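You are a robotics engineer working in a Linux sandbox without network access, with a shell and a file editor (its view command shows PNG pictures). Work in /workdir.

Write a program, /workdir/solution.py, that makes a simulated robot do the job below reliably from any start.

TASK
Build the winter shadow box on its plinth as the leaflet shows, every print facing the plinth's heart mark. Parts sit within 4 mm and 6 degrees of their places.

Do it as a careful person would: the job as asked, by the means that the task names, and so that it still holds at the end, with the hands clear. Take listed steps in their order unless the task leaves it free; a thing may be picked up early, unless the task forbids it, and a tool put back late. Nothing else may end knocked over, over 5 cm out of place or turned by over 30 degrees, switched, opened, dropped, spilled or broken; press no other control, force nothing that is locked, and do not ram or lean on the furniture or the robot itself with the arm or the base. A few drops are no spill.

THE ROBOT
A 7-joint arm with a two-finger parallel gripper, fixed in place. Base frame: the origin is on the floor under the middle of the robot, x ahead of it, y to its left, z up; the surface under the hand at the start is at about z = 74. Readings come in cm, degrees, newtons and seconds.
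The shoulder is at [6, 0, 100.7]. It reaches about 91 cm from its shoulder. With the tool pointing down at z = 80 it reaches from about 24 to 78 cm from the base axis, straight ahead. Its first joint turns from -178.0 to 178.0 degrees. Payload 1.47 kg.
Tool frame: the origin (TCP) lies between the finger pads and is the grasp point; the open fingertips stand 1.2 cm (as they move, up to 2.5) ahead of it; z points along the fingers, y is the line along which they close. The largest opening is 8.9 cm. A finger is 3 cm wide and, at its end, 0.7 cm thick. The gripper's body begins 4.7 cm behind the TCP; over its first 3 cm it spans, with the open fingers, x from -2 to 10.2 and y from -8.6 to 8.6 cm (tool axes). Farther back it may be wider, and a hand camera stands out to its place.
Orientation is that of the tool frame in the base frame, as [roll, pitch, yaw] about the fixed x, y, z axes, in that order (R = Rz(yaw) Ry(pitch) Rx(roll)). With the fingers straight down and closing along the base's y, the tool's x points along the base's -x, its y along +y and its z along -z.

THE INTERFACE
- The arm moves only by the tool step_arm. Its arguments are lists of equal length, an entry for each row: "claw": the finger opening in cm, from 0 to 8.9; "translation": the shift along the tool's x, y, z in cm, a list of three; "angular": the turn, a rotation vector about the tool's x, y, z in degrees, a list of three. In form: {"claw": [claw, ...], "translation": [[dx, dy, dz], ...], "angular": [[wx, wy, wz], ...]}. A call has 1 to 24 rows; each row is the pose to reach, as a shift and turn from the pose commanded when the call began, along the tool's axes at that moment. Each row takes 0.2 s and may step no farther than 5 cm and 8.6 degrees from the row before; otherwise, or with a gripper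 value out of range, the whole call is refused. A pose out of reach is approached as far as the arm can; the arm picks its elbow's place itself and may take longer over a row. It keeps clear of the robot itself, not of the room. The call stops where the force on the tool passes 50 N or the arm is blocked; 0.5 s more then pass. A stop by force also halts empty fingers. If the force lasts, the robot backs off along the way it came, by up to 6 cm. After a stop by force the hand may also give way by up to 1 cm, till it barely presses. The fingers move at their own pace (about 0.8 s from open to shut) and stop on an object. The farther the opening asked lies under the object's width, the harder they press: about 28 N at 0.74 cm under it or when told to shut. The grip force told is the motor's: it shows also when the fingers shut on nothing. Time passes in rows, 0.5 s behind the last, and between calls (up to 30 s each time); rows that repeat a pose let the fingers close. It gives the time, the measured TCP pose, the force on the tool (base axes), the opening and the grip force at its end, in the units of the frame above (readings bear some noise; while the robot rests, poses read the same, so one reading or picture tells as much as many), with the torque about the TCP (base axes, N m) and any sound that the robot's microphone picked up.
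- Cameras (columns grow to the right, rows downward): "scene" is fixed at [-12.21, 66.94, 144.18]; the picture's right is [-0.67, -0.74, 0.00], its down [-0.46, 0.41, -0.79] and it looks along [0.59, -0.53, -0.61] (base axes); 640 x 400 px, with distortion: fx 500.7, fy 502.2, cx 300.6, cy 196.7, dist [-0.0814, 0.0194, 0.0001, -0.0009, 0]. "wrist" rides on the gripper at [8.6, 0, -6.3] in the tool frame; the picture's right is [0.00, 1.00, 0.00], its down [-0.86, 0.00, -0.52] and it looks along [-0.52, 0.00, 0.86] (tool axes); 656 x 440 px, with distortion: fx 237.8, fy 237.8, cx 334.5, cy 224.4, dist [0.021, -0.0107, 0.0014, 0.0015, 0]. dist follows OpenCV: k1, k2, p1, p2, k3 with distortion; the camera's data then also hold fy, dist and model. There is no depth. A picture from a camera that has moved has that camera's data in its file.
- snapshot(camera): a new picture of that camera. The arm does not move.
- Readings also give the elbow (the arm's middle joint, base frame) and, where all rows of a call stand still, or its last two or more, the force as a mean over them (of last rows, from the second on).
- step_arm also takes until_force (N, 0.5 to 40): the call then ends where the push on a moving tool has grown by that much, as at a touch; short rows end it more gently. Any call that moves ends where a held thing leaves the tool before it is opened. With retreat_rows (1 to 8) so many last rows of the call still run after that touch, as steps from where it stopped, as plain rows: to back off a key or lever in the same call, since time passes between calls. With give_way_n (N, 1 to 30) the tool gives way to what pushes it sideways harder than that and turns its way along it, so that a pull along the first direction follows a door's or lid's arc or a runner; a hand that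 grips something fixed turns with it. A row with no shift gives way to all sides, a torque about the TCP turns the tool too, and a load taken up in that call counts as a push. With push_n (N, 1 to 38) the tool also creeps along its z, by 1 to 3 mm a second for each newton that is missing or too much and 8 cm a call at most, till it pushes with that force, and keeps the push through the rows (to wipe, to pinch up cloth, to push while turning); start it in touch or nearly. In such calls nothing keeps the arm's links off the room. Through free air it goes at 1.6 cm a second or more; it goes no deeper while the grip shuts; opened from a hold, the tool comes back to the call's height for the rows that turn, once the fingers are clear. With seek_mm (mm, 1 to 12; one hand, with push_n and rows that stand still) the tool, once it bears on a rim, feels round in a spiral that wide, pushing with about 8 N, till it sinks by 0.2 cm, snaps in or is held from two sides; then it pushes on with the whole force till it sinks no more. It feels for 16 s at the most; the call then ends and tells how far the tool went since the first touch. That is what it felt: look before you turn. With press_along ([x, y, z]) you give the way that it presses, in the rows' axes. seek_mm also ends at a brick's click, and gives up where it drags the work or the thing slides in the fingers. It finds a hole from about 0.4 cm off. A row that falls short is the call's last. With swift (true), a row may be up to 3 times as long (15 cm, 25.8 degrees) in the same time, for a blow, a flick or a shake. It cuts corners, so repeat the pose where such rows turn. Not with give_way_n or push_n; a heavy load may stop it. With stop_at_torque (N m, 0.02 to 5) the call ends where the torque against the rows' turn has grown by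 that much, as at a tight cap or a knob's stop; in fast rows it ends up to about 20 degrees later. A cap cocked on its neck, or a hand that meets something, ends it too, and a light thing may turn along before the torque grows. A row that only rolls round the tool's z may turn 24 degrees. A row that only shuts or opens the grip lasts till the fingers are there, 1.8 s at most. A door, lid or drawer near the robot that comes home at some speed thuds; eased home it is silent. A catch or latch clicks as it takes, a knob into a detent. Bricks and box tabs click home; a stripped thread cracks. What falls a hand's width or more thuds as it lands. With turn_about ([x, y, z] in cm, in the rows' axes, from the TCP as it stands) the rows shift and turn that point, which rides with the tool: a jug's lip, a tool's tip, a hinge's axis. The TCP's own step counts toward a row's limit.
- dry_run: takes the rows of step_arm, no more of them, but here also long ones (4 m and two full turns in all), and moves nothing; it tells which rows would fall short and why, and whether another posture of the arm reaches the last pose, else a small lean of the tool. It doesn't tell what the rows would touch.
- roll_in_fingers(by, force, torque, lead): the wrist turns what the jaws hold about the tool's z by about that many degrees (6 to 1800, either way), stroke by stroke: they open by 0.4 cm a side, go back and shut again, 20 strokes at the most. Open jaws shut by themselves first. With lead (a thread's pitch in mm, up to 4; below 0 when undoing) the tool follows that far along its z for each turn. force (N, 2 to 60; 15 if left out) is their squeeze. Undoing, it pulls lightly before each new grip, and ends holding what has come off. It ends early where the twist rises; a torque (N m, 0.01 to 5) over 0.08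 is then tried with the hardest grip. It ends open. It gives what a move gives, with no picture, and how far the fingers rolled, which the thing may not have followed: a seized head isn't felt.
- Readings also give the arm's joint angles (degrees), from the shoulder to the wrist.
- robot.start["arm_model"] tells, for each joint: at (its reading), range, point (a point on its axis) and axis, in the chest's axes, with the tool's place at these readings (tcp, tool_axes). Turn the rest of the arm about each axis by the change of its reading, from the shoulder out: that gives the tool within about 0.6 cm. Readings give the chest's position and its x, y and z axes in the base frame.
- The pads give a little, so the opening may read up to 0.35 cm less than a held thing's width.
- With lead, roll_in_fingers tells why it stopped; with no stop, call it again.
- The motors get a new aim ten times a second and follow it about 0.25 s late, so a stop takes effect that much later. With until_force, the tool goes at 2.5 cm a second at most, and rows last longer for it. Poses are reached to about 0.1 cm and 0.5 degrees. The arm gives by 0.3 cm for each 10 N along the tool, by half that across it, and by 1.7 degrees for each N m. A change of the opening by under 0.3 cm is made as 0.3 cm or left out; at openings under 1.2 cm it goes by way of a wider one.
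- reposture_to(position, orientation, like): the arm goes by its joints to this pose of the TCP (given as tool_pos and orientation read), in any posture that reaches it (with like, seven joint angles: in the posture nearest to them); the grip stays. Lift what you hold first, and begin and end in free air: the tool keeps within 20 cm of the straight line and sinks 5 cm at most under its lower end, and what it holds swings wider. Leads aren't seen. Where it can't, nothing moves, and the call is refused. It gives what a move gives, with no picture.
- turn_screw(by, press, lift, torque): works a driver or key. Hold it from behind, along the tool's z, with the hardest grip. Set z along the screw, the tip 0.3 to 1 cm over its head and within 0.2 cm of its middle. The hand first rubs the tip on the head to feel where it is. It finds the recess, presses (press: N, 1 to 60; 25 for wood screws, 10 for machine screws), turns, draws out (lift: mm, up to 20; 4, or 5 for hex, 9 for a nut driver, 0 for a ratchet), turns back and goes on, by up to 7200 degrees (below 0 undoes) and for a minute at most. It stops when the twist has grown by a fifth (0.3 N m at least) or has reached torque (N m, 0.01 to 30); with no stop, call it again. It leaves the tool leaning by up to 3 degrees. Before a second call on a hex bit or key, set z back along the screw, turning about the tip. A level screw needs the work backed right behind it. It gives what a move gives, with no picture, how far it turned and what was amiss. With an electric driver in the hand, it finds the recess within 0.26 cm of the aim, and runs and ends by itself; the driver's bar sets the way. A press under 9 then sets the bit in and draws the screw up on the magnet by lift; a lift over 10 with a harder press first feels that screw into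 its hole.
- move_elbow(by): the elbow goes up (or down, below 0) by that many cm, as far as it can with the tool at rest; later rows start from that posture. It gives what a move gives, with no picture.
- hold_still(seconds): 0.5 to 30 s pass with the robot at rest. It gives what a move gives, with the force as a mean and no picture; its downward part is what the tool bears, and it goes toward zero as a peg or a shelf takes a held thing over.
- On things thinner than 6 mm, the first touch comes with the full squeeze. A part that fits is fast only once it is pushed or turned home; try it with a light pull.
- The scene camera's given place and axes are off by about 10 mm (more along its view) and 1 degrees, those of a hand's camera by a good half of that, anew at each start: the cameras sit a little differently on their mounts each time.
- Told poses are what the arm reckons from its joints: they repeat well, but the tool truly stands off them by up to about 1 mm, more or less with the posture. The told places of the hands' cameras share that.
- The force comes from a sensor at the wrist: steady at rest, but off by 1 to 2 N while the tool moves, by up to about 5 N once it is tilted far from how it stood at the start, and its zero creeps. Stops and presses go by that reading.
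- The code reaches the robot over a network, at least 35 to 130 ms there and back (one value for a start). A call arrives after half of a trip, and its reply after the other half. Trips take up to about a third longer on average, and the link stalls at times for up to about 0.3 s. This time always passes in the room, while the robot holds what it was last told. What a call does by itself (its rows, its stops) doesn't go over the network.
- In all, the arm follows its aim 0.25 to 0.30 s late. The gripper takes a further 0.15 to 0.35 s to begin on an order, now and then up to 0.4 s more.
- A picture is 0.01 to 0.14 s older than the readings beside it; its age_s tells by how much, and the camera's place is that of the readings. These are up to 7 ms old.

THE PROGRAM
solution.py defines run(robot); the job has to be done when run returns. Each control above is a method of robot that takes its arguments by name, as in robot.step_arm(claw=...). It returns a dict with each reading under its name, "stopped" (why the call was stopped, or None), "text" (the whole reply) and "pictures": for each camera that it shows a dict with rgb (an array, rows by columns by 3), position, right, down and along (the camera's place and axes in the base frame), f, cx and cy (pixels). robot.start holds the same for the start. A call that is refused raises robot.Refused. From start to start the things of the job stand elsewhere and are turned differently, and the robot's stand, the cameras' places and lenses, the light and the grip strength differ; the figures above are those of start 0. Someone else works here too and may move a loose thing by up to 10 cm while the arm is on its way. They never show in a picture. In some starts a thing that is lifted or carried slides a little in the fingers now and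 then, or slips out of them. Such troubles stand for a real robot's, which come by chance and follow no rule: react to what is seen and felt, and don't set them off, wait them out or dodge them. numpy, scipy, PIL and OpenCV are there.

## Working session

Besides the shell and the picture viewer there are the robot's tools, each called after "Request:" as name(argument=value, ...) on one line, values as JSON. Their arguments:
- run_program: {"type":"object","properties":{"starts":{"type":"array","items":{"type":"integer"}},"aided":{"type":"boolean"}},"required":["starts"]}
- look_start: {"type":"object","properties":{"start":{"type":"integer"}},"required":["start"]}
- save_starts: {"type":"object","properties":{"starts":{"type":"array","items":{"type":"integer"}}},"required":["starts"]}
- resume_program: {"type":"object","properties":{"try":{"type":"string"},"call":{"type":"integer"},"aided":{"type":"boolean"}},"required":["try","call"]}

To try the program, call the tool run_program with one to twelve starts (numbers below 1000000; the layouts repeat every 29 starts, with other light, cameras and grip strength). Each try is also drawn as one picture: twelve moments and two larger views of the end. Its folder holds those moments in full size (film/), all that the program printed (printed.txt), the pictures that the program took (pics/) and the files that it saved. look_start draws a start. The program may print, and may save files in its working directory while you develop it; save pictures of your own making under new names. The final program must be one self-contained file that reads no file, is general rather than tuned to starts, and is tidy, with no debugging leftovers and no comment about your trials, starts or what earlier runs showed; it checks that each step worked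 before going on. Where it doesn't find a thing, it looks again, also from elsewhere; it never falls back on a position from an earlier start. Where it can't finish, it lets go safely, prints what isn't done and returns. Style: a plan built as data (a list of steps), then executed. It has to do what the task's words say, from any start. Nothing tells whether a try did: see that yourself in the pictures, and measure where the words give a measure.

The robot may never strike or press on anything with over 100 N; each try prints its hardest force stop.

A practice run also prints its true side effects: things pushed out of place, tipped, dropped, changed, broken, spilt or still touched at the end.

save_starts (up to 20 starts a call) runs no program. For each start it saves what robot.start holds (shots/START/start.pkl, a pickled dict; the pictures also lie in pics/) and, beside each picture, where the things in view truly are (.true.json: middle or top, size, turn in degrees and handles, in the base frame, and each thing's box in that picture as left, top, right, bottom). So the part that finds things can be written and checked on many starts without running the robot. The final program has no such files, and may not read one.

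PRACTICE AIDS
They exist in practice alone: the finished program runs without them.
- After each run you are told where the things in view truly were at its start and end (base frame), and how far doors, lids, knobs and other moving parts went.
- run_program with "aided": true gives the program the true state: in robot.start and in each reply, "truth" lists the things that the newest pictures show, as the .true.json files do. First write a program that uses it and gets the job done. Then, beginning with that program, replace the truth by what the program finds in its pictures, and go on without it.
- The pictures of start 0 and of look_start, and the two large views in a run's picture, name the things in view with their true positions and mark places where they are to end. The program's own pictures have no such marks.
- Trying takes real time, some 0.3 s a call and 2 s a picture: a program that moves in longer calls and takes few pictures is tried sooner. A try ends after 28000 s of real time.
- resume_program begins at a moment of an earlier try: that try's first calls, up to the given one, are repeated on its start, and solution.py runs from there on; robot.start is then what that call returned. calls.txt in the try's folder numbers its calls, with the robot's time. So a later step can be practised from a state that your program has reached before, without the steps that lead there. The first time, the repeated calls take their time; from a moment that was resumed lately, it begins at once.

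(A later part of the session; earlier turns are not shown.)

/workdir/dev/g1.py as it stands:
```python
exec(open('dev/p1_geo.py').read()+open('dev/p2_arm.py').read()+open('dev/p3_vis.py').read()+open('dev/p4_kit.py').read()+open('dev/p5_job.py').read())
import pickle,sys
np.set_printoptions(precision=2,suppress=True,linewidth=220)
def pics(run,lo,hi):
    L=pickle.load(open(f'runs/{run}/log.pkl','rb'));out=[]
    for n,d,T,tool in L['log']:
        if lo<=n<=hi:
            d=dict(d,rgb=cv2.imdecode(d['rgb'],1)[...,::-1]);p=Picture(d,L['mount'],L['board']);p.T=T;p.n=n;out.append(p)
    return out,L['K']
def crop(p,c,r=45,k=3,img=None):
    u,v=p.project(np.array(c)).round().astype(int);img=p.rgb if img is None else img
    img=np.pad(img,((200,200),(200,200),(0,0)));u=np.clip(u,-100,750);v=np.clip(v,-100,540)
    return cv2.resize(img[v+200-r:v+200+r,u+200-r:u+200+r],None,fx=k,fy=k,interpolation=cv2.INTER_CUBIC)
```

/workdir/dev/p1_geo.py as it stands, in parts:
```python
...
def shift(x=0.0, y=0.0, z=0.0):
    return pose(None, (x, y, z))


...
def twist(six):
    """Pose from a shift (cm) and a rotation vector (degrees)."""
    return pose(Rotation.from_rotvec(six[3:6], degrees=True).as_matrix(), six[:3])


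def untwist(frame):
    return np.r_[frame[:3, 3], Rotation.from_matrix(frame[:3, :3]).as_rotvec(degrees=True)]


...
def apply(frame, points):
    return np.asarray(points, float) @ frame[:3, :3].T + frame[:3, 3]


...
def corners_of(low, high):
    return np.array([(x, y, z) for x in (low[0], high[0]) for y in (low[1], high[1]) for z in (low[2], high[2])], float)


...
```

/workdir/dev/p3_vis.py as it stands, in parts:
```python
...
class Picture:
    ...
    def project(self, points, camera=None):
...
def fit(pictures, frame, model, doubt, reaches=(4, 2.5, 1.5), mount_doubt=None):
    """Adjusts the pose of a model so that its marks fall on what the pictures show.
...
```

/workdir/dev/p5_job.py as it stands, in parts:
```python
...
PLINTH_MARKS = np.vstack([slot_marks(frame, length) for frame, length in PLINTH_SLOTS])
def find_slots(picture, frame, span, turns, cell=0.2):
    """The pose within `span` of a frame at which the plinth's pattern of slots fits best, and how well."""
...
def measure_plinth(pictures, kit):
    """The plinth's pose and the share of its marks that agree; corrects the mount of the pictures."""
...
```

Request:
run_program(starts=[247,250,195,196,197,198], aided=true)

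```text
start 247: the program ran to its end; ended at 958 s after 600 calls; force stops 0; side effects: none; picture: runs/031_start247/film.png
truly, at the start (base frame, cm): night sky panel middle [51.7, 41.5, 80.5], turned -90.0 degrees; snowy hills panel middle [43.2, 41.5, 78.9], turned -90.0 degrees; village panel middle [38.7, 41.5, 78.7], turned -90.0 degrees; fir tree middle [33.2, 45.5, 78.2], turned -90.0 degrees; snowman middle [33.2, 37.5, 78.0], turned -90.0 degrees; side wall middle [46.7, 2.5, 80.5], turned -90.0 degrees; side wall middle [51.7, 2.5, 80.5], turned -90.0 degrees; window frame middle [47.5, 41.5, 80.5], turned -90.0 degrees; heart topper middle [27.7, 45.5, 77.8], turned -90.0 degrees; round topper middle [27.7, 37.5, 77.8], turned -90.0 degrees; battery tea light middle [58.7, 15.3, 75.8], turned 90.0 degrees; shadow box lid middle [29.7, 4.2, 76.4], turned -162.0 degrees; slotted plinth middle [36.2, 22.0, 76.0], turned -90.0 degrees; shadow box kit board middle [39.2, 22.0, 75.3], turned -90.0 degrees; shadow box leaflet middle [73.0, 25.2, 87.3], turned -91.0 degrees
truly, at the end (base frame, cm): night sky panel middle [51.7, 41.5, 80.5], turned -90.0 degrees; snowy hills panel middle [37.1, 22.5, 79.2], turned -84.0 degrees; village panel middle [34.7, 22.0, 79.1], turned -90.0 degrees; fir tree middle [32.8, 25.4, 78.6], turned -90.0 degrees; snowman middle [32.8, 18.5, 78.4], turned -90.0 degrees; side wall middle [46.7, 2.5, 80.5], turned -90.0 degrees; side wall middle [51.7, 2.5, 80.5], turned -90.0 degrees; window frame middle [47.5, 41.5, 80.5], turned -90.0 degrees; heart topper middle [27.7, 45.5, 77.8], turned -90.0 degrees; round topper middle [27.7, 37.5, 77.8], turned -90.0 degrees; battery tea light middle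 [58.7, 15.3, 75.8], turned 90.0 degrees; shadow box lid middle [29.7, 4.2, 76.4], turned -162.0 degrees; yellow t-shirt middle [61.3, 63.3, 77.7], its own corners (two of the hem, then the upper outer ends) [[62.8, 58.5, 74.5], [56.8, 60.2, 74.6], [52.6, 63.1, 74.5], [62.6, 66.8, 74.6]], the middle of its top edge [56.8, 61.5, 79.1], 18% lying open; shadow box kit board middle [39.2, 22.0, 75.3], turned -90.0 degrees; t-shirt basket middle [60.2, 63.0, 77.2], turned 0.0 degrees; slotted plinth middle [36.2, 22.0, 76.0], turned -90.0 degrees
set the snowy hills in its slot: the snowy hills slipped out
set the snowy hills in its slot: the hand has no room for the snowy hills
set the snowy hills in its slot: the hand has no room for the snowy hills
set the snowy hills in its slot: the hand has no room for the snowy hills
set the snowy hills in its slot: the hand has no room for the snowy hills
set the snowy hills in its slot: the snowy hills was not found
Not done: set the snowy hills in its slot; set the tea light in its well; set the night sky in its slot; set the left wall in its slot; set the right wall in its slot; set the window frame in its slot; put the lid on; set the round topper in its slot; set the heart topper in its slot; take the hand away

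start 250: the program ran to its end; ended at 854 s after 450 calls; force stops 0; side effects: none; picture: runs/031_start250/film.png
truly, at the start (base frame, cm): night sky panel middle [51.7, 41.5, 80.5], turned -90.0 degrees; snowy hills panel middle [43.2, 41.5, 78.9], turned -90.0 degrees; village panel middle [38.7, 41.5, 78.7], turned -90.0 degrees; fir tree middle [33.2, 45.5, 78.2], turned -90.0 degrees; snowman middle [33.2, 37.5, 78.0], turned -90.0 degrees; side wall middle [46.7, 2.5, 80.5], turned -90.0 degrees; side wall middle [51.7, 2.5, 80.5], turned -90.0 degrees; window frame middle [47.5, 41.5, 80.5], turned -90.0 degrees; heart topper middle [27.7, 45.5, 77.8], turned -90.0 degrees; round topper middle [27.7, 37.5, 77.8], turned -90.0 degrees; battery tea light middle [59.0, 22.7, 75.8], turned -90.0 degrees; shadow box lid middle [28.9, 2.9, 76.4], turned -66.0 degrees
truly, at the end (base frame, cm): side wall middle [36.2, 28.7, 80.9], turned -180.0 degrees; side wall middle [36.3, 15.3, 80.9], turned -180.0 degrees; window frame middle [30.6, 21.9, 80.9], turned -90.0 degrees; heart topper middle [36.3, 24.2, 89.1], turned -90.0 degrees; round topper middle [36.3, 19.4, 89.1], turned -90.0 degrees; shadow box lid middle [36.3, 21.8, 86.5], turned -90.0 degrees; slotted plinth middle [36.2, 22.0, 76.0], turned -90.0 degrees; shadow box kit board middle [39.2, 22.0, 75.3], turned -90.0 degrees
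set the tea light in its well: let go on purpose
put the lid on: let go on purpose
The shadow box is built.

start 195: the program ran to its end; ended at 608 s after 345 calls; force stops 0; side effects: none; picture: runs/031_start195/film.png
truly, at the start (base frame, cm): night sky panel middle [61.7, 41.5, 80.5], turned -90.0 degrees; snowy hills panel middle [53.2, 41.5, 78.9], turned -90.0 degrees; village panel middle [48.7, 41.5, 78.7], turned -90.0 degrees; fir tree middle [43.2, 45.5, 78.2], turned -90.0 degrees; snowman middle [43.2, 37.5, 78.0], turned -90.0 degrees; side wall middle [56.7, 2.5, 80.5], turned -90.0 degrees; side wall middle [61.7, 2.5, 80.5], turned -90.0 degrees; window frame middle [57.5, 41.5, 80.5], turned -90.0 degrees; heart topper middle [37.7, 45.5, 77.8], turned -90.0 degrees; round topper middle [37.7, 37.5, 77.8], turned -90.0 degrees; battery tea light middle [34.9, 15.1, 77.3], turned -75.0 degrees; shadow box lid middle [40.6, -4.6, 76.4], turned 106.0 degrees; slotted plinth middle [46.2, 22.0, 76.0], turned -90.0 degrees; shadow box kit board middle [49.2, 22.0, 75.3], turned -90.0 degrees
truly, at the end (base frame, cm): night sky panel middle [61.4, 41.5, 80.5], turned -90.0 degrees; snowy hills panel middle [52.9, 41.5, 78.9], turned -90.0 degrees; village panel middle [45.6, 22.5, 80.4], turned -88.0 degrees; fir tree middle [42.7, 25.4, 78.6], turned -89.0 degrees; snowman middle [42.7, 18.6, 78.4], turned -90.0 degrees; side wall middle [56.7, 2.5, 80.5], turned -90.0 degrees; side wall middle [61.7, 2.6, 80.5], turned -90.0 degrees; window frame middle [57.2, 41.5, 80.5], turned -90.0 degrees; heart topper middle [37.4, 45.4, 77.8], turned -90.0 degrees; round topper middle [37.4, 37.4, 77.8], turned -90.0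 degrees; battery tea light middle [34.8, 15.0, 77.3], turned -75.0 degrees; shadow box lid middle [40.6, -4.7, 76.4], turned 107.0 degrees; slotted plinth middle [46.1, 22.0, 76.0], turned -90.0 degrees; shadow box kit board middle [49.0, 22.0, 75.3], turned -90.0 degrees; shadow box leaflet middle [83.6, 21.0, 87.3], turned -74.0 degrees
set the village in its slot: the village does not go in
set the village in its slot: the village does not go in
set the village in its slot: the village does not go in
set the village in its slot: the village does not go in
set the village in its slot: the village does not go in
set the village in its slot: the village does not go in
Not done: set the village in its slot; set the snowy hills in its slot; set the tea light in its well; set the night sky in its slot; set the left wall in its slot; set the right wall in its slot; set the window frame in its slot; put the lid on; set the round topper in its slot; set the heart topper in its slot; take the hand away

start 196: the program ran to its end; ended at 779 s after 408 calls; force stops 0; side effects: none; picture: runs/031_start196/film.png
truly, at the start (base frame, cm): night sky panel middle [51.7, 36.5, 80.5], turned -90.0 degrees; snowy hills panel middle [43.2, 36.5, 78.9], turned -90.0 degrees; village panel middle [38.7, 36.5, 78.7], turned -90.0 degrees; fir tree middle [33.2, 40.5, 78.2], turned -90.0 degrees; snowman middle [33.2, 32.5, 78.0], turned -90.0 degrees; side wall middle [46.7, -2.5, 80.5], turned -90.0 degrees; side wall middle [51.7, -2.5, 80.5], turned -90.0 degrees; window frame middle [47.5, 36.5, 80.5], turned -90.0 degrees; heart topper middle [27.7, 40.5, 77.8], turned -90.0 degrees; round topper middle [27.7, 32.5, 77.8], turned -90.0 degrees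; battery tea light middle [40.1, -7.2, 77.3], turned 64.0 degrees; shadow box lid middle [27.7, -4.9, 76.3], turned 99.0 degrees; slotted plinth middle [36.2, 17.0, 76.0], turned -90.0 degrees; shadow box kit board middle [39.2, 17.0, 75.3], turned -90.0 degrees; shadow box leaflet middle [71.8, 16.1, 87.3], turned -106.0 degrees
truly, at the end (base frame, cm): side wall middle [36.2, 23.8, 80.9], turned 180.0 degrees; side wall middle [36.2, 10.2, 80.9], turned 180.0 degrees; window frame middle [30.6, 17.0, 80.9], turned -90.0 degrees; heart topper middle [36.2, 19.5, 89.1], turned -90.0 degrees; round topper middle [36.3, 14.7, 89.1], turned -90.0 degrees; shadow box lid middle [36.3, 17.1, 86.6], turned 90.0 degrees; slotted plinth middle [36.2, 17.0, 76.0], turned -90.0 degrees; shadow box kit board middle [39.2, 17.0, 75.3], turned -90.0 degrees
set the tea light in its well: let go on purpose
put the lid on: let go on purpose
The shadow box is built.

start 197: the program ran to its end; ended at 800 s after 412 calls; force stops 1, the hardest at 50 N; side effects: none; picture: runs/031_start197/film.png
truly, at the start (base frame, cm): night sky panel middle [51.7, 36.5, 80.5], turned -90.0 degrees; snowy hills panel middle [43.2, 36.5, 78.9], turned -90.0 degrees; village panel middle [38.7, 36.5, 78.7], turned -90.0 degrees; fir tree middle [33.2, 40.5, 78.2], turned -90.0 degrees; snowman middle [33.2, 32.5, 78.0], turned -90.0 degrees; side wall middle [46.7, -2.5, 80.5], turned -90.0 degrees; side wall middle [51.7, -2.5, 80.5], turned -90.0 degrees; window frame middle [47.5, 36.5, 80.5], turned -90.0 degrees; heart topper middle [27.7, 40.5, 77.8], turned -90.0 degrees; round topper middle [27.7, 32.5, 77.8], turned -90.0 degrees; battery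 tea light middle [27.2, 5.6, 77.3], turned 92.0 degrees; shadow box lid middle [29.3, -8.0, 76.4], turned -103.0 degrees; slotted plinth middle [36.2, 17.0, 76.0], turned -90.0 degrees; shadow box kit board middle [39.2, 17.0, 75.3], turned -90.0 degrees; shadow box leaflet middle [66.9, 22.5, 87.3], turned -88.0 degrees
truly, at the end (base frame, cm): village panel middle [34.8, 17.0, 79.1], turned -90.0 degrees; snowman middle [32.8, 13.6, 78.4], turned -90.0 degrees; side wall middle [36.2, 23.7, 80.9], turned -180.0 degrees; side wall middle [36.3, 10.3, 80.9], turned -180.0 degrees; window frame middle [30.7, 17.0, 80.9], turned -90.0 degrees; heart topper middle [36.1, 19.2, 89.1], turned -89.0 degrees; round topper middle [36.2, 14.4, 89.2], turned -89.0 degrees; shadow box lid middle [36.1, 16.8, 86.6], turned -89.0 degrees; slotted plinth middle [36.2, 17.0, 76.0], turned -90.0 degrees; shadow box kit board middle [39.2, 17.0, 75.3], turned -90.0 degrees; shadow box leaflet middle [66.9, 22.5, 87.3], turned -88.0 degrees
set the tea light in its well: let go on purpose
set the window frame in its slot: the window frame does not go in
put the lid on: let go on purpose
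The shadow box is built.

start 198: the program ran to its end; ended at 796 s after 413 calls; force stops 0; side effects: none; picture: runs/031_start198/film.png
truly, at the start (base frame, cm): night sky panel middle [51.7, 36.5, 80.5], turned -90.0 degrees; snowy hills panel middle [43.2, 36.5, 78.9], turned -90.0 degrees; village panel middle [38.7, 36.5, 78.7], turned -90.0 degrees; fir tree middle [33.2, 40.5, 78.2], turned -90.0 degrees; snowman middle [33.2, 32.5, 78.0], turned -90.0 degrees; side wall middle [46.7, -2.5, 80.5], turned -90.0 degrees; side wall middle [51.7, -2.5, 80.5], turned -90.0 degrees; window frame middle [47.5, 36.5, 80.5], turned -90.0 degrees; heart topper middle [27.7, 40.5, 77.8], turned -90.0 degrees; round topper middle [27.7, 32.5, 77.8], turned -90.0 degrees; battery tea light middle [25.2, 17.6, 77.3], turned 156.0 degrees; shadow box lid middle [31.8, -7.3, 76.4], turned -40.0 degrees; folded teal t-shirt middle [58.2, -23.4, 77.0], turned -89.0 degrees; folded teal t-shirt middle [58.8, -22.8, 75.0], turned -91.0 degrees; shadow box leaflet middle [66.2, 11.7, 87.3], turned -91.0 degrees; slotted plinth middle [36.2, 17.0, 76.0], turned -90.0 degrees
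truly, at the end (base frame, cm): snowman middle [32.8, 13.6, 78.4], turned -90.0 degrees; side wall middle [36.2, 23.8, 80.9], turned -180.0 degrees; side wall middle [36.2, 10.3, 80.9], turned -180.0 degrees; window frame middle [30.6, 17.0, 80.9], turned -90.0 degrees; heart topper middle [36.3, 19.5, 89.1], turned -90.0 degrees; round topper middle [36.2, 14.7, 89.1], turned -90.0 degrees; shadow box lid middle [36.2, 17.1, 86.5], turned 90.0 degrees; slotted plinth middle [36.2, 17.0, 76.0], turned -90.0 degrees; shadow box kit board middle [39.2, 17.0, 75.3], turned -90.0 degrees; shadow box leaflet middle [66.2, 11.7, 87.3], turned -91.0 degrees
set the tea light in its well: let go on purpose
put the lid on: let go on purpose
The shadow box is built.
```

```bash
cd /workdir && for s in 247 250 195 196 197 198; do echo "#### $s"; (sed -n '/== set the tea/,/== set the night/p' runs/031_start$s/out.txt | grep -v 'pose lid'; sed -n '/== put the lid/,/== set the round/p' runs/031_start$s/out.txt | sed -n '/SLIP/,$p') | grep -v 'took\|==\|TROUBLE lower\|set_down' | sed 's/  */ /g;s/battery tea light//;s/shadow box lid//' | cut -c1-125; done
```

```text
#### 247
#### 250
[126] pose tea light 3 [22.18 0.68 -1.13] 80.3 1 0.39 |  [22.82 0.59 -1.2 ] tilt 90 yaw -90.0
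[132] pose tea light 3 [22.09 0.64 -1.19] 84.1 1 0.52 |  [22.82 0.59 -1.2 ] tilt 90 yaw -90.0
[137] match [0.1 0.01 0. 0. 0. 0. ] 0.4 |  [22.82 0.59 -1.2 ] tilt 90 yaw -90.0
[143] lift_to 1.6
[160] pose tea light 3 [13. 2.68 -0.01] 89.6 91 0.41 |  [13.03 1.82 -0.1 ] tilt 90 yaw -180.0
[166] pose tea light 3 [13.01 2.65 -0.04] 89.2 -80 0.47 |  [13.03 1.82 -0.1 ] tilt 90 yaw -180.0
[174] match [-0.06 0.04 0. 0. 0. 0. ] 0.47 |  [13.03 1.82 -0.1 ] tilt 90 yaw -180.0
[182] lift_to 1.9
[199] pose tea light 3 [11.99 1.98 -0.57] 3.1 0 0.46 |  [11.93 2.02 0.3 ] tilt 0 yaw -52.0
[205] pose tea light 3 [11.96 1.96 -0.63] 2.0 0 0.57 |  [11.93 2.02 0.3 ] tilt 0 yaw -52.0
[208] match [-0.14 0.01 0. 0. 0. 0. ] 0.55 |  [11.93 2.02 0.3 ] tilt 0 yaw -52.0
[214] lift_to 7.6
[220] SLIP tea light (0, np.float64(-0.0), 3.206531570007026)
[223] let_go False [3.22 0. 5.01] |  [3.12 0.05 0.9 ] tilt 0 yaw -79.0
[231] match [-0.02 0.05 -0. 0. 0. 0. ] 0.68 |  [3.12 0.05 0.9 ] tilt 0 yaw -79.0
[389] SLIP lid (np.float64(0.13390836857996566), np.float64(-0.5), 1.4511477147396206)
[392] let_go False [ 0.15 -0.51 13.57] |  [ 0.02 -0.24 9.5 ] tilt 0 yaw -90.0
[400] match [ 0.07 -0.26 -0.06 0.52 0.25 -0.15] 0.74 |  [ 0.02 -0.24 9.5 ] tilt 0 yaw -90.0
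[400] handle True [ 0.07 -0.21 10.92 -0.01 -0. -0.36]
#### 195
#### 196
[138] pose tea light 3 [ 4. -24.3 -0.52] 3.0 0 0.41 |  [ 4.07 -24.27 0.54] tilt 0 yaw 64.0
[144] pose tea light 3 [ 4.13 -24.32 -0.6 ] 1.0 0 0.55 |  [ 4.07 -24.27 0.54] tilt 0 yaw 64.0
[147] match [ 0.02 -0.01 0. 0. 0. 0. ] 0.68 |  [ 4.07 -24.27 0.54] tilt 0 yaw 64.0
[155] lift_to 7.7
[161] SLIP tea light (0, np.float64(-1.2), 3.2580891065584336)
[164] let_go False [ 3.22 -1.21 5. ] |  [ 3.11 -0.17 1.74] tilt 31 yaw -94.0
[172] match [-0.04 0.09 -0.09 0. 0. 0. ] 0.35 |  [ 3.11 -0.07 1.74] tilt 32 yaw -93.0
[335] SLIP lid (np.float64(0.0), np.float64(-0.0), 1.9750550159151778)
[338] let_go False [-0.02 0.04 14.1 ] |  [0.01 0.01 9.74] tilt 0 yaw 90.0
[346] match [-0.02 -0.02 -0.07 0.42 0.17 -0.22] 0.74 |  [0.01 0.01 9.74] tilt 0 yaw 90.0
[346] handle True [-0.03 0.01 10.91 -0. -0. -0.56]
#### 197
[125] pose tea light 3 [ -8.97 -11.41 -0.58] 1.3 0 0.44 |  [ -9.04 -11.39 0.27] tilt 0 yaw 92.0
[131] pose tea light 3 [ -9.06 -11.39 -0.6 ] 1.4 0 0.59 |  [ -9.04 -11.39 0.27] tilt 0 yaw 92.0
[134] match [ 0.01 -0.02 0. 0. 0. 0. ] 0.68 |  [ -9.04 -11.39 0.27] tilt 0 yaw 92.0
[141] lift_to 7.6
[147] SLIP tea light (0, np.float64(-1.2), 2.0141587128336913)
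[150] let_go False [ 3.18 -1.17 3.85] |  [ 3.17 -0.8 2.07] tilt 13 yaw 9.0
[158] match [-0.05 -0.07 -0.07 0. 0. 0. ] 0.38 |  [ 3.17 -0.1 1.47] tilt 33 yaw 8.0
[351] SLIP lid (np.float64(0.09797239753831272), np.float64(-0.5), 1.400052948306874)
[354] let_go False [ 0.13 -0.49 13.45] |  [-0.13 -0.19 9.57] tilt 0 yaw -89.0
[362] match [-0.07 -0.3 -0.06 0.44 -0.38 1.07] 0.74 |  [-0.13 -0.19 9.57] tilt 0 yaw -89.0
[362] handle True [-0.07 -0.26 10.91 -0.01 -0. 0.58]
#### 198
[124] pose tea light 3 [-11.04 0.45 -0.63] 3.5 0 0.48 |  [-10.97 0.62 0.32] tilt 0 yaw 156.0
[130] pose tea light 3 [-11.01 0.51 -0.62] 2.4 0 0.61 |  [-10.97 0.62 0.32] tilt 0 yaw 156.0
[133] match [0.1 0.07 0. 0. 0. 0. ] 0.57 |  [-10.97 0.62 0.32] tilt 0 yaw 156.0
[141] lift_to 7.6
[146] SLIP tea light (0, np.float64(-1.2), 3.306762009127578)
[149] let_go False [ 3.12 -1.24 5.62] |  [ 3.33 -0.09 1.52] tilt 27 yaw -12.0
[157] match [ 0.1 0.06 -0.17 0. 0. 0. ] 0.4 |  [3.33 0.01 1.52] tilt 29 yaw -10.0
[321] SLIP lid (np.float64(0.676979015417223), np.float64(-3.0), 1.4235153070835134)
[324] let_go False [ 0.7 -2.88 13.39] |  [ 0.82 -3.09 10.32] tilt 6 yaw 98.0
[338] pose lid 3 [ 0.78 -3.09 10.1 ] 6.8 9 0.65 |  [ 0.82 -3.09 10.32] tilt 6 yaw 98.0
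[344] pose lid 3 [ 0.77 -3.11 10.17] 7.1 9 0.62 |  [ 0.82 -3.09 10.32] tilt 6 yaw 98.0
[347] match [ 0. -0.03 0. 0. 0. 0. ] 0.73 |  [ 0.82 -3.09 10.32] tilt 6 yaw 98.0
[352] lift_to 1.7
[353] match [ 0.02 -0.12 -0.14 -0.65 -0.37 0.25] 0.73 |  [ 0.03 0.01 12.62] tilt 1 yaw 90.0
[356] lower_in [ 0.03 -0.01 -0.05] [0.2 0. 0.2]
[363] match [ 0.02 0.02 -0.09 0.16 0.09 -0.19] 0.75 |  [0.03 0.11 9.52] tilt 0 yaw 90.0
[363] handle True [ 0.02 0.06 10.92 0. -0. -0.46]
```

```bash
cd /workdir; echo 195; sed -n '1,/== set the snowy/p' runs/031_start195/out.txt | sed 's/  */ /g' | cut -c1-170 | head -50; echo 247;  sed -n '/== set the snowy/,$p' runs/031_start247/out.txt | sed 's/  */ /g' | cut -c1-170 | head -24; echo 197; sed -n '/== set the window/,/== put/p' runs/031_start197/out.txt | sed 's/  */ /g' | cut -c1-250
```

```text
195
[0] == find the plinth 0.0
[2] slots [45.4 22.6 77. 0. 0. 0. ] 0.80785215
[18] plinth [46.2 22.06 76.97 -0.01 -0. 2.05] 0.94 [ 0.06 0.7 -0.25 0.12 1.52 -0.96]
[18] == set the snowman in its slot 22.0
[23] match [ 0.2 0.56 0.44 0. -1.86 -0. ] 0.66 | snowman [-2.44 15.54 1.03] tilt 0 yaw -90.0
[27] took snowman 0.33 yaw -88 pitch 0 [39.1, 21.5, 6.9, 115.0, -3.8, 43.7, -43.9]
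[33] set_down [-2.7 -3.4 0. ] 0 hold [-0. -0. 4.36] yaw -88 pitch 0
[34] inhand [0.03 0.01 0.13] tilt 1
[39] lower_in [-0.11 0. 0.29] [-5.4 -1. 1.9]
[44] match [-0. 0.32 -0.78 0. -1.44 0. ] 0.68 | snowman [-3.52 -3.33 1.43] tilt 0 yaw -90.0
[44] == set the fir tree in its slot 80.4
[48] match [ 0.24 0.63 0.81 0. -1.01 -0. ] 0.5 | fir tree [-2.26 23.54 1.24] tilt 2 yaw -90.0
[50] match [ 0.38 1. 0.74 0. -2.02 -0. ] 0.46 | fir tree [-2.26 23.54 1.24] tilt 2 yaw -90.0
[52] match [ 0.17 -0.52 -1.27 -0. 0.21 -0. ] 0.56 | fir tree [-2.26 23.54 1.24] tilt 2 yaw -90.0
[56] took fir tree 0.3 yaw -88 pitch 0 [41.0, 31.6, 12.1, 99.6, -8.4, 49.7, -35.3]
[62] set_down [-2.7 3.4 0. ] 0 hold [-0. -0. 4.37] yaw -88 pitch 0
[63] inhand [0.05 0.01 0.08] tilt 0
[67] lower_in [-0.02 -0.03 0.01] [-2.1 -1.2 4.9]
[72] match [ 0.03 0.24 -0.33 -0. 0.44 -0. ] 0.53 | fir tree [-3.38 3.37 1.63] tilt 0 yaw -89.0
[72] == set the village in its slot 135.1
[76] match [ 0.16 0.25 0.14 0. -0.51 0. ] 0.53 | village panel [ 2.9 19.35 1.74] tilt 0 yaw -90.0
[80] took village 0.3 yaw -88 pitch 0 [32.4, 33.0, 14.4, 97.6, -10.3, 50.7, -41.0]
[86] set_down [-0.7 -0. 0. ] 0 hold [-0. -0.3 4.44] yaw -88 pitch 0
[87] inhand [ 0.04 -0.14 0.08] tilt 0
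[94] TROUBLE lower_in the village does not go in
[95] let_go True [-1.14 -0.27 4.44] | village panel [-1.1 -0.12 3.43] tilt 1 yaw -88.0
[101] lower_in [0.01 0.03 0.01] [ 0.2 -0.5 0.9]
[117] NEAR village [-0.6 -0.68 3.26] [-1. 1. 4.] 0.33 | village panel [-0.6 -0.14 3.43] tilt 0 yaw -88.0
[122] took village 0.3 yaw -86 pitch 2 [9.2, 6.6, 19.1, 128.7, -3.2, 46.7, -63.9]
[124] lift_to 2.3
[126] set_down [-0.7 -0. 0. ] 0 hold [-0. -0.3 6.38] yaw -88 pitch 0
[127] inhand [0.03 0.54 0.09] tilt 1
[130] REGRIP 0.3
[131] inhand [0.05 0.59 0.07] tilt 0
[134] set_down [-0.7 -0. 0. ] 0 hold [ 0. -0.3 4.36] yaw -88 pitch 0
[135] inhand [0.04 0.57 0.08] tilt 0
[142] TROUBLE lower_in the village does not go in
[143] let_go True [-1.2 -0.32 4.36] | village panel [-1.18 0.59 3.43] tilt 0 yaw -89.0
[149] lower_in [0.01 0.02 0.01] [-0.1 -0.1 0.6]
[165] NEAR village [-0.56 0.07 3.27] [-1. 1. 4.] 0.31 | village panel [-0.68 0.57 3.43] tilt 0 yaw -88.0
[170] took village 0.3 yaw -86 pitch 2 [5.7, 7.8, 23.8, 127.4, -5.2, 47.6, -60.9]
[172] lift_to 2.3
[174] set_down [-0.7 -0. 0. ] 0 hold [ 0. -0.3 6.35] yaw -88 pitch 0
[175] inhand [0.07 0.55 0.18] tilt 1
[178] REGRIP 0.3
[179] inhand [0.03 0.6 0.07] tilt 0
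[182] set_down [-0.7 -0. 0. ] 0 hold [ 0. -0.3 4.35] yaw -88 pitch 0
[183] inhand [0. 0.58 0.08] tilt 0
[190] TROUBLE lower_in the village does not go in
[191] let_go True [-1.54 -0.51 4.34] | village panel [-1.49 0.3 3.43] tilt 0 yaw -88.0
247
[88] == set the snowy hills in its slot 172.2
[92] match [-0.03 0.03 0.05 -0. 1.32 0. ] 0.72 | snowy hills panel [ 7.06 19.41 1.94] tilt 0 yaw -90.0
[96] took snowy hills 0.29 yaw -90 pitch 0 [48.5, 27.5, 1.6, 99.5, -0.8, 53.1, -39.5]
[99] BUMP [ 4.34 12.24 0.69] [-0.2 0.4 0.6] 0.29 stopped in row 4: the force on the tool changed by as much as was asked; the commanded pose now lies on the row's line, a
[101] BUMP [ 4.32 12.02 1.75] [0. 0.6 0.3] 0.29 stopped in row 4: the force on the tool changed by as much as was asked; the commanded pose now lies on the row's line, as
[106] set_down [1.3 0. 0. ] 0 hold [-0. 2.6 9.92] yaw -90 pitch 0
[107] inhand [-0.08 -0.13 0.68] tilt 8
[110] REGRIP 0.0
[111] inhand [-0.31 0.51 -1.31] tilt 55
[112] TROUBLE carry the snowy hills slipped out
[113] let_go False [1.28 2.63 7.95] | snowy hills panel [0.94 0.42 2.24] tilt 55 yaw -84.0
[127] NEAR snowy hills [0.94 0.47 2.24] [ 3. -57. 6.] 0.2 | snowy hills panel [0.94 0.42 2.24] tilt 55 yaw -84.0
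[137] NEAR snowy hills [1.14 0.57 2.46] [ 1. -55. 9.] 0.2 | snowy hills panel [0.94 0.42 2.24] tilt 55 yaw -84.0
[147] NEAR snowy hills [-0.29 8.09 4.7 ] [-132. 3. -61.] 0.06 | fir tree [-3.36 3.32 1.64] tilt 0 yaw -90.0
[157] NEAR snowy hills [11.4 9.52 3.74] [91. 2. 1.] 0.06 | window frame [11.36 19.4 3.54] tilt 0 yaw -90.0
[167] NEAR snowy hills [16.78 -5.48 0.45] [ -3. -8. -83.] 0.1 | battery tea light [22.53 -6.81 -1.16] tilt 90 yaw 90.0
[177] NEAR snowy hills [19.62 -9.34 -0.9 ] [-13. 11. -41.] 0.07 | battery tea light [22.53 -6.81 -1.16] tilt 90 yaw 90.0
[187] NEAR snowy hills [ -9.38 -14.09 -1.21] [-89. 66. 79.] 0.23 | shadow box lid [ -6.49 -17.87 -0.56] tilt 0 yaw -162.0
[197] NEAR snowy hills [ -6.35 -13.21 -1.53] [-92. 66. 75.] 0.22 | shadow box lid [ -6.49 -17.87 -0.56] tilt 0 yaw -162.0
[207] NEAR snowy hills [-8.94 -4.95 3.33] [-56. -80. -40.] 0.08 | snowman [-3.37 -3.58 1.44] tilt 0 yaw -90.0
[217] NEAR snowy hills [-14.85 20.84 4.26] [ 15. -9. -73.] 0.06 | heart topper [-8.43 23.43 0.84] tilt 0 yaw -90.0
[217] TROUBLE choose the hand has no room for the snowy hills
[218] let_go False [11. 23.38 15.97] | window frame [11.36 19.4 3.54] tilt 0 yaw -90.0
[232] NEAR snowy hills [ -5.77 -14.56 -1.21] [ 52. 75. -58.] 0.21 | shadow box lid [ -6.49 -17.87 -0.56] tilt 0 yaw -162.0
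197
[246] == set the window frame in its slot 499.9
[250] match [ 0.06 -0.05 -0.06 -0. 0.65 -0. ] 0.53 | window frame [11.28 19.5 3.47] tilt 0 yaw -90.0
[254] took window frame 0.28 yaw -90 pitch 0 [50.6, 21.9, -10.4, 105.3, 4.7, 53.1, -51.8]
[265] set_down [-6.4 0. 0. ] 0 hold [ 0. -0. 9.25] yaw -90 pitch 0
[266] inhand [-0.04 -0.1 0.02] tilt 0
[273] STOP step_arm stopped in row 5: the force on the tool passed its limit at 50 N (the readings are from after the stop); the commanded pose is now the measured one [-6.44 0.18 8.97] [0.2, 0.2, 0.5] 0.28
[273] TROUBLE lower_in the window frame does not go in
[274] let_go True [-6.44 0.18 8.97] | window frame [-6.13 -0.09 5.17] tilt 6 yaw -90.0
[280] lower_in [-0. -0. 0.02] [-0.2 -0.7 0.7]
[296] NEAR window frame [-6.06 -0.39 5.17] [-0. 3. 0.] 0.48 | window frame [-6.13 -0.39 5.17] tilt 4 yaw -90.0
[301] took window frame 0.28 yaw -90 pitch 3 [45.9, -26.7, -13.1, 155.1, -4.8, 53.9, -53.2]
[303] lift_to 7.4
[307] set_down [-6.4 0. 0. ] 0 hold [ 0. -0. 9.26] yaw -90 pitch 0
[308] inhand [-0. -0.03 0.02] tilt 0
[312] lower_in [ 0.03 -0.04 0.58] [-0.3 1.2 2.5]
[316] REGRIP 0.28
[317] inhand [-0.01 -0.07 0.14] tilt 0
[322] match [-0.03 -0.01 -0.05 -0. 0.25 0. ] 0.54 | window frame [-5.63 -0.09 3.87] tilt 0 yaw -90.0
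[322] == put the lid on 650.9
```

View /workdir/runs/031_start247/film.png

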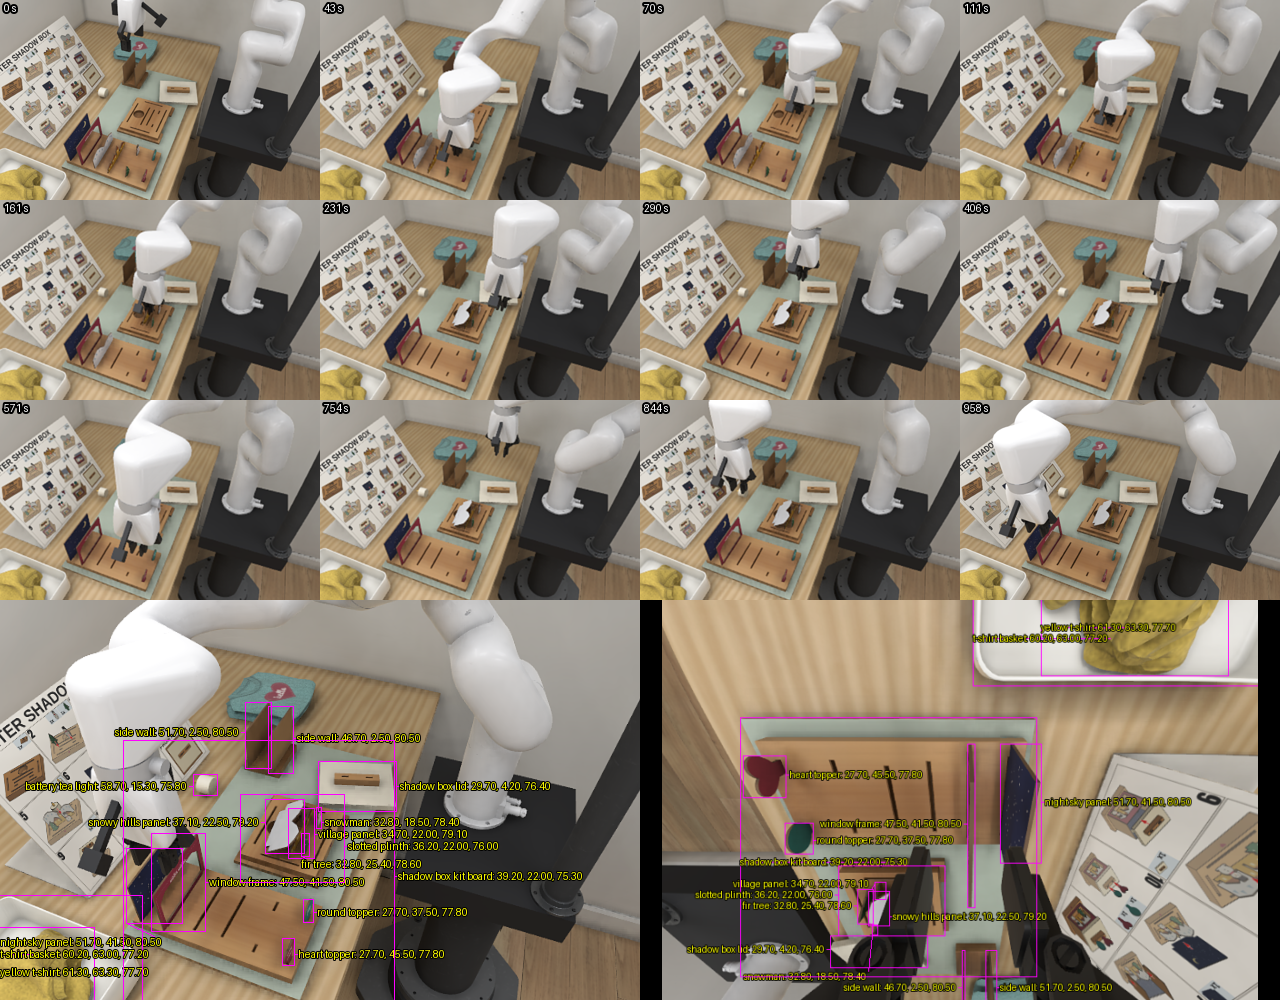

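```bash
cd /workdir && grep -H '\] plinth' runs/0{1[5-9],2*,3*}_*/out.txt | sed 's/  */ /g' | python3 -c "
import sys,numpy as np
R=[]
for l in sys.stdin:
    p=l.split('[');v=np.array(p[2].split(']')[0].split(),float);R.append((l.split('/')[1],v,float(p[2].split(']')[1])))
y=np.array([r[1][5] for r in R]);print(len(y),y.mean(),y.std(),np.percentile(abs(y),[50,90,95]))
e=np.array([[(r[1][0]-1.2+2.5)%5-2.5,(r[1][1]-2+2.5)%5-2.5,r[1][2]-77] for r in R]);print(e.mean(0),e.std(0),abs(e).max(0))
for r in sorted(R,key=lambda r:-abs(r[1][5]))[:6]: print(r)
print(sorted(r[2] for r in R)[:8])
"
cat > dev/g5.py <<'E'
exec(open('dev/g1.py').read())
P,K=pics(sys.argv[1],3,18)
for p in P: p.mount=np.eye(4)
kit=shift(45.4,22.6,77)
corners = corners_of((-5, -5, 0), (5, 5, 0))[::2]
for p in P:
    f0,s=find_slots(p,kit,2.4,(-2,0,2));f,q=fit([p],f0,PLINTH_MARKS,(1,1,1,1,1,3));print(p.n,untwist(f0),round(s,2),untwist(f),round(q,2))
k,q=measure_plinth(P,kit);print(untwist(k),q,untwist(P[0].mount))
for p in P: print(round(fit([p],k,PLINTH_MARKS,[1e-3]*6,(1.5,))[1],2),end=' ')
for i in range(3):
    k,q=fit(P,k,PLINTH_MARKS,(1,1,1,.01,.01,2),(2.5,1.5),np.ones(6));print(untwist(k),q,untwist(P[0].mount))
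E
python3 dev/g5.py 031_start195
```

```text
103 0.05601941747572817 0.2542238895751707 [0.11  0.28  0.337]
[-0.01087379  0.04106796 -0.03174757] [0.04611313 0.05110265 0.05164154] [0.15 0.2  0.24]
('031_start195', array([ 4.620e+01,  2.206e+01,  7.697e+01, -1.000e-02, -0.000e+00,
        2.050e+00]), 0.94)
('025_start122', array([ 4.614e+01,  2.713e+01,  7.707e+01, -1.000e-02,  0.000e+00,
        5.500e-01]), 0.98)
('021_start85', array([ 3.617e+01,  3.205e+01,  7.692e+01,  1.000e-02,  0.000e+00,
       -4.000e-01]), 1.0)
('030_start188', array([46.28, 17.1 , 76.95,  0.  ,  0.  ,  0.4 ]), 0.99)
('031_start196', array([36.19, 17.09, 76.76,  0.  ,  0.  , -0.39]), 0.96)
('021_start83', array([ 4.622e+01,  2.708e+01,  7.687e+01,  1.000e-02, -0.000e+00,
       -3.400e-01]), 1.0)
[0.92, 0.94, 0.96, 0.97, 0.98, 0.98, 0.98, 0.98]
4 [45.6 22.6 77.   0.   0.   0. ] 0.79 [45.58 22.47 76.41 -0.15  0.8   0.45] 1.0
6 [45.6 22.6 77.   0.   0.   0. ] 0.79 [45.53 22.67 76.6  -0.24  0.58  0.79] 1.0
8 [45.8 22.6 77.   0.   0.   0. ] 0.81 [45.61 22.4  76.53 -0.37  0.54  0.45] 1.0
10 [45.6 22.8 77.   0.   0.   0. ] 0.69 [45.69 22.49 76.4  -0.36  0.7   0.53] 1.0
12 [46.8 22.6 77.   0.   0.   0. ] 0.75 [46.61 22.63 76.4   0.28  0.26  0.6 ] 1.0
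14 [46.8 21.4 77.   0.   0.   0. ] 0.83 [46.86 21.42 76.75  0.06 -0.77  0.82] 1.0
16 [46.8 21.4 77.   0.   0.   0. ] 0.72 [46.75 21.59 76.42 -0.08 -0.88  0.5 ] 1.0
18 [46.6 21.2 77.   0.   0.   0. ] 0.64 [46.67 21.63 76.42 -0.17 -0.9   0.52] 0.97
[46.2  22.06 76.97 -0.01 -0.    2.05] 0.9353813559322034 [ 0.06  0.7  -0.25  0.12  1.52 -0.96]
1.0 1.0 0.58 0.97 1.0 1.0 1.0 0.91 [46.2  22.06 76.96 -0.01 -0.    2.35] 0.9311440677966102 [ 0.02  0.69 -0.24  0.11  1.64 -1.23]
[46.2  22.06 76.96 -0.02 -0.    2.37] 0.9332627118644068 [ 0.02  0.69 -0.24  0.11  1.65 -1.25]
[46.2  22.06 76.96 -0.03 -0.    2.37] 0.9332627118644068 [ 0.02  0.69 -0.24  0.1   1.65 -1.25]
```

```bash
cd /workdir && cat > dev/g5.py <<'E'
exec(open('dev/g1.py').read())
P,K=pics(sys.argv[1],3,18)
for p in P: p.mount=np.eye(4)
kit=shift(45.4,22.6,77)
corners = corners_of((-5, -5, 0), (5, 5, 0))[::2];seen=[]
for p in P:
    f0,s=find_slots(p,kit,2.4,(-2,0,2));f,q=fit([p],f0,PLINTH_MARKS,(1,1,1,1,1,3));seen.append(p.project(apply(f,corners)))
def misses(change):
    points = apply(kit @ twist(change), corners)
    pixels = [picture.project(points, picture.told @ twist(change[6:])) for picture in P]
    return np.r_[(np.array(pixels) - seen).ravel(), change / (3, 3, 3, 0.01, 0.01, 5, 1, 1, 1, 1, 1, 1)]
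for kw in ({},dict(method='lm'),dict(x_scale='jac'),dict(diff_step=None,jac='3-point')):
    r=least_squares(misses,np.zeros(12),**kw);print(r.x,r.cost,r.nfev,r.status)
print(misses(r.x)[:64].reshape(8,8).round(1))
ch=r.x
for p in P: p.mount=twist(ch[6:])
k=kit@twist(ch)
for reach in (2.5,1.5,1.5):
    k,q=fit(P,k,PLINTH_MARKS,(1,1,1,.01,.01,2),(reach,),np.ones(6));print(untwist(k),q,untwist(P[0].mount))
E
python3 dev/g5.py 031_start195
```

```text
[ 0.79 -0.57 -0.01 -0.   -0.    0.16  0.28  0.71 -0.28  0.11  0.68  0.75] 4.18359570889945 6 2
[ 0.79 -0.57 -0.01 -0.   -0.    0.16  0.28  0.71 -0.28  0.11  0.68  0.75] 4.183595708903302 5 2
[ 0.79 -0.57 -0.01 -0.   -0.    0.16  0.28  0.71 -0.28  0.11  0.68  0.75] 4.183595708945823 11 2
[ 0.79 -0.57 -0.01 -0.   -0.    0.16  0.28  0.71 -0.28  0.11  0.68  0.75] 4.18359570886946 6 2
[[-0.   0.1 -0.   0.2 -0.1 -0.1 -0.1  0.1]
 [ 0.5  0.1  0.4 -0.   0.5 -0.   0.5 -0.1]
 [-0.3 -0.2 -0.6 -0.2 -0.2 -0.6 -0.3 -0.4]
 [ 0.1  0.1  0.1  0.4 -0.2 -0.1  0.2  0.5]
 [-0.3 -0.3 -0.2  0.1 -0.1  0.1 -0.1 -0. ]
 [ 0.5  0.2  0.5 -0.2  0.9  0.2  0.8 -0.2]
 [-0.4  0.3 -0.3  0.3 -0.2  0.2 -0.3  0.3]
 [-0.1 -0.4 -0.1 -0.  -0.  -0.5 -0.3 -0. ]]
[46.18 22.03 76.99 -0.    0.    0.36] 0.9555084745762712 [ 0.26  0.73 -0.27  0.15  0.76  0.56]
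[46.2  22.06 76.97 -0.01  0.    2.05] 0.9353813559322034 [ 0.06  0.7  -0.25  0.12  1.52 -0.96]
[46.2  22.06 76.96 -0.02 -0.    2.35] 0.9311440677966102 [ 0.02  0.69 -0.24  0.11  1.64 -1.23]
```

```bash
cd /workdir && nproc && cat > dev/g6.py <<'E'
exec(open('dev/g1.py').read())
import glob,os
from multiprocessing import Pool
def one(run):
    try: P,K=pics(run,3,18)
    except Exception: return None
    if len(P)!=8: return None
    for p in P: p.mount=np.eye(4)
    true=np.array([round((K[0,3]-1.2)/5)*5+1.2,round((K[1,3]-2)/5)*5+2,77,0]);kit=shift(*true[:3])@shift(.3,-.4)
    corners = corners_of((-5, -5, 0), (5, 5, 0))[::2];seen=[]
    for p in P:
        f0,s=find_slots(p,kit,2.4,(-2,0,2));f,q=fit([p],f0,PLINTH_MARKS,(1,1,1,1,1,3));seen.append(p.project(apply(f,corners)))
    def misses(change):
        points = apply(kit @ twist(change), corners)
        pixels = [picture.project(points, picture.told @ twist(change[6:])) for picture in P]
        return np.r_[(np.array(pixels) - seen).ravel(), change / (3, 3, 3, 0.01, 0.01, 5, 1, 1, 1, 1, 1, 1)]
    r=least_squares(misses,np.zeros(12));ch=r.x;out=[untwist(kit@twist(ch))[[0,1,2,5]]-true]
    for d,re in (((1,1,1,.01,.01,2),(2.5,1.5)),((1,1,1,.01,.01,2),(2.5,)),((1,1,1,.01,.01,.01),(2.5,1.5)),((1,1,1,.01,.01,2),(4,))):
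        for p in P: p.mount=twist(ch[6:])
        k,q=fit(P,kit@twist(ch),PLINTH_MARKS,d,re,np.ones(6));out.append(untwist(k)[[0,1,2,5]]-true)
    return np.array(out),r.cost
if __name__=='__main__':
    runs=[os.path.basename(d) for d in glob.glob('runs/02[0-9]_*')+glob.glob('runs/03*')]
    R=[r for r in Pool(4).map(one,runs) if r is not None];E=np.array([r[0] for r in R]);np.set_printoptions(precision=3)
    print(len(E));print(E.mean(0));print(E.std(0));print(abs(E).max(0));print(np.percentile([r[1] for r in R],[50,90,100]))
E
OMP_NUM_THREADS=1 python3 dev/g6.py
```

```text
2
73
[[-0.002  0.041 -0.02  -0.009]
 [-0.004  0.041 -0.036  0.058]
 [-0.004  0.04  -0.037  0.04 ]
 [-0.004  0.04  -0.037 -0.008]
 [-0.004  0.04  -0.039  0.036]]
[[0.043 0.062 0.086 0.219]
 [0.042 0.05  0.055 0.287]
 [0.042 0.05  0.055 0.163]
 [0.042 0.05  0.053 0.216]
 [0.042 0.05  0.055 0.154]]
[[0.151 0.215 0.35  0.844]
 [0.148 0.192 0.24  2.049]
 [0.149 0.193 0.243 0.454]
 [0.148 0.193 0.233 0.833]
 [0.149 0.194 0.249 0.433]]
[  1.321   3.893 352.393]
```

```bash
cd /workdir && cat > dev/st.py <<'E'
import glob,sys,collections,numpy as np
np.set_printoptions(precision=2,suppress=True,linewidth=200)
C=collections.defaultdict(list);F=collections.defaultdict(list);H=collections.defaultdict(list)
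for d in sum((glob.glob(f'runs/{r}_*') for r in sys.argv[1:]),[]):
    if '031_start195' in d: continue
    L=open(d+'/out.txt').read().split('\n')
    for i,l in enumerate(L):
        if '==' in l: step=l.split()[4];continue
        if 'lower_in' in l and 'let_go' not in L[i-1]:
            j=i-1
            while any(k in L[j] for k in('FORCE','STOP','TEXT')): j-=1
            n=int(l[1:].split(']')[0])-int(L[j][1:].split(']')[0]);C[step].append(n)
            if 'TROUBLE' not in l: F[step].append(np.r_[np.array(l.split('[')[2].split(']')[0].split(),float),np.array(l.split('[')[3].split(']')[0].split(),float)])
            if 'inhand [' in L[j]: H[step].append(np.r_[np.array(L[j].split('[')[2].split(']')[0].split(),float),n])
for k in C:
    f=np.array(F[k]);print(k,sorted(collections.Counter(C[k]).items()),'z',f[:,2].mean().round(2),f[:,2].max(),'|F|max',abs(f[:,3:]).max(0), 'inhand',np.array(H[k])[:,:2].mean(0) if H[k] else '',np.array(H[k])[:,:2].std(0) if H[k] else '')
h=np.array(H['window']);print(h[np.argsort(-h[:,3])][:10])
E
python3 dev/st.py 025 029 030 031
```

```text
snowman [(3, 25), (4, 16)] z -0.0 0.03 |F|max [2.1 1.3 4.4] inhand [-0.01 -0.05] [0.05 0.05]
fir [(3, 31), (4, 10)] z 0.0 0.03 |F|max [2.1 2.8 4.7] inhand [-0.   -0.03] [0.05 0.06]
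village [(3, 24), (4, 17)] z -0.0 0.04 |F|max [1.8 2.1 3.9] inhand [ 0.   -0.04] [0.04 0.07]
snowy [(3, 22), (4, 17)] z 0.01 0.25 |F|max [2.5 3.8 4.8] inhand [-0.01 -0.02] [0.04 0.09]
tea [(3, 33), (4, 2), (7, 1)] z 0.68 0.89 |F|max [1.6 1.6 4. ] inhand  
night [(3, 24), (4, 15)] z 0.0 0.06 |F|max [2.3 1.8 5.3] inhand [-0.01 -0.05] [0.05 0.08]
left [(3, 26), (4, 13)] z 0.01 0.34 |F|max [4.  2.1 4.9] inhand [ 0.03 -0.04] [0.05 0.08]
right [(3, 30), (4, 9)] z -0.0 0.03 |F|max [1.8 2.6 5.5] inhand [ 0.02 -0.05] [0.04 0.08]
window [(3, 20), (4, 17), (5, 1), (6, 1), (7, 1)] z 0.59 0.74 |F|max [2.1 2.1 5. ] inhand [-0.01 -0.04] [0.05 0.07]
lid [(3, 36)] z -0.03 0.04 |F|max [1.1 1.2 1.5] inhand  
round [(3, 36), (4, 3)] z 0.0 0.04 |F|max [1.2 1.4 3.7] inhand [-0.01 -0.03] [0.04 0.05]
heart [(3, 33), (4, 6)] z 0.01 0.04 |F|max [0.9 1.4 3.7] inhand [-0.01 -0.03] [0.04 0.06]
[[-0.04 -0.1   0.02  7.  ]
 [ 0.01 -0.22 -0.07  6.  ]
 [ 0.02 -0.13  0.09  5.  ]
 [-0.04  0.12  0.1   4.  ]
 [-0.03 -0.04  0.1   4.  ]
 [-0.04 -0.1   0.03  4.  ]
 [ 0.06 -0.21 -0.01  4.  ]
 [-0.05 -0.09  0.08  4.  ]
 [ 0.01  0.14  0.08  4.  ]
 [ 0.05 -0.05  0.07  4.  ]]
```

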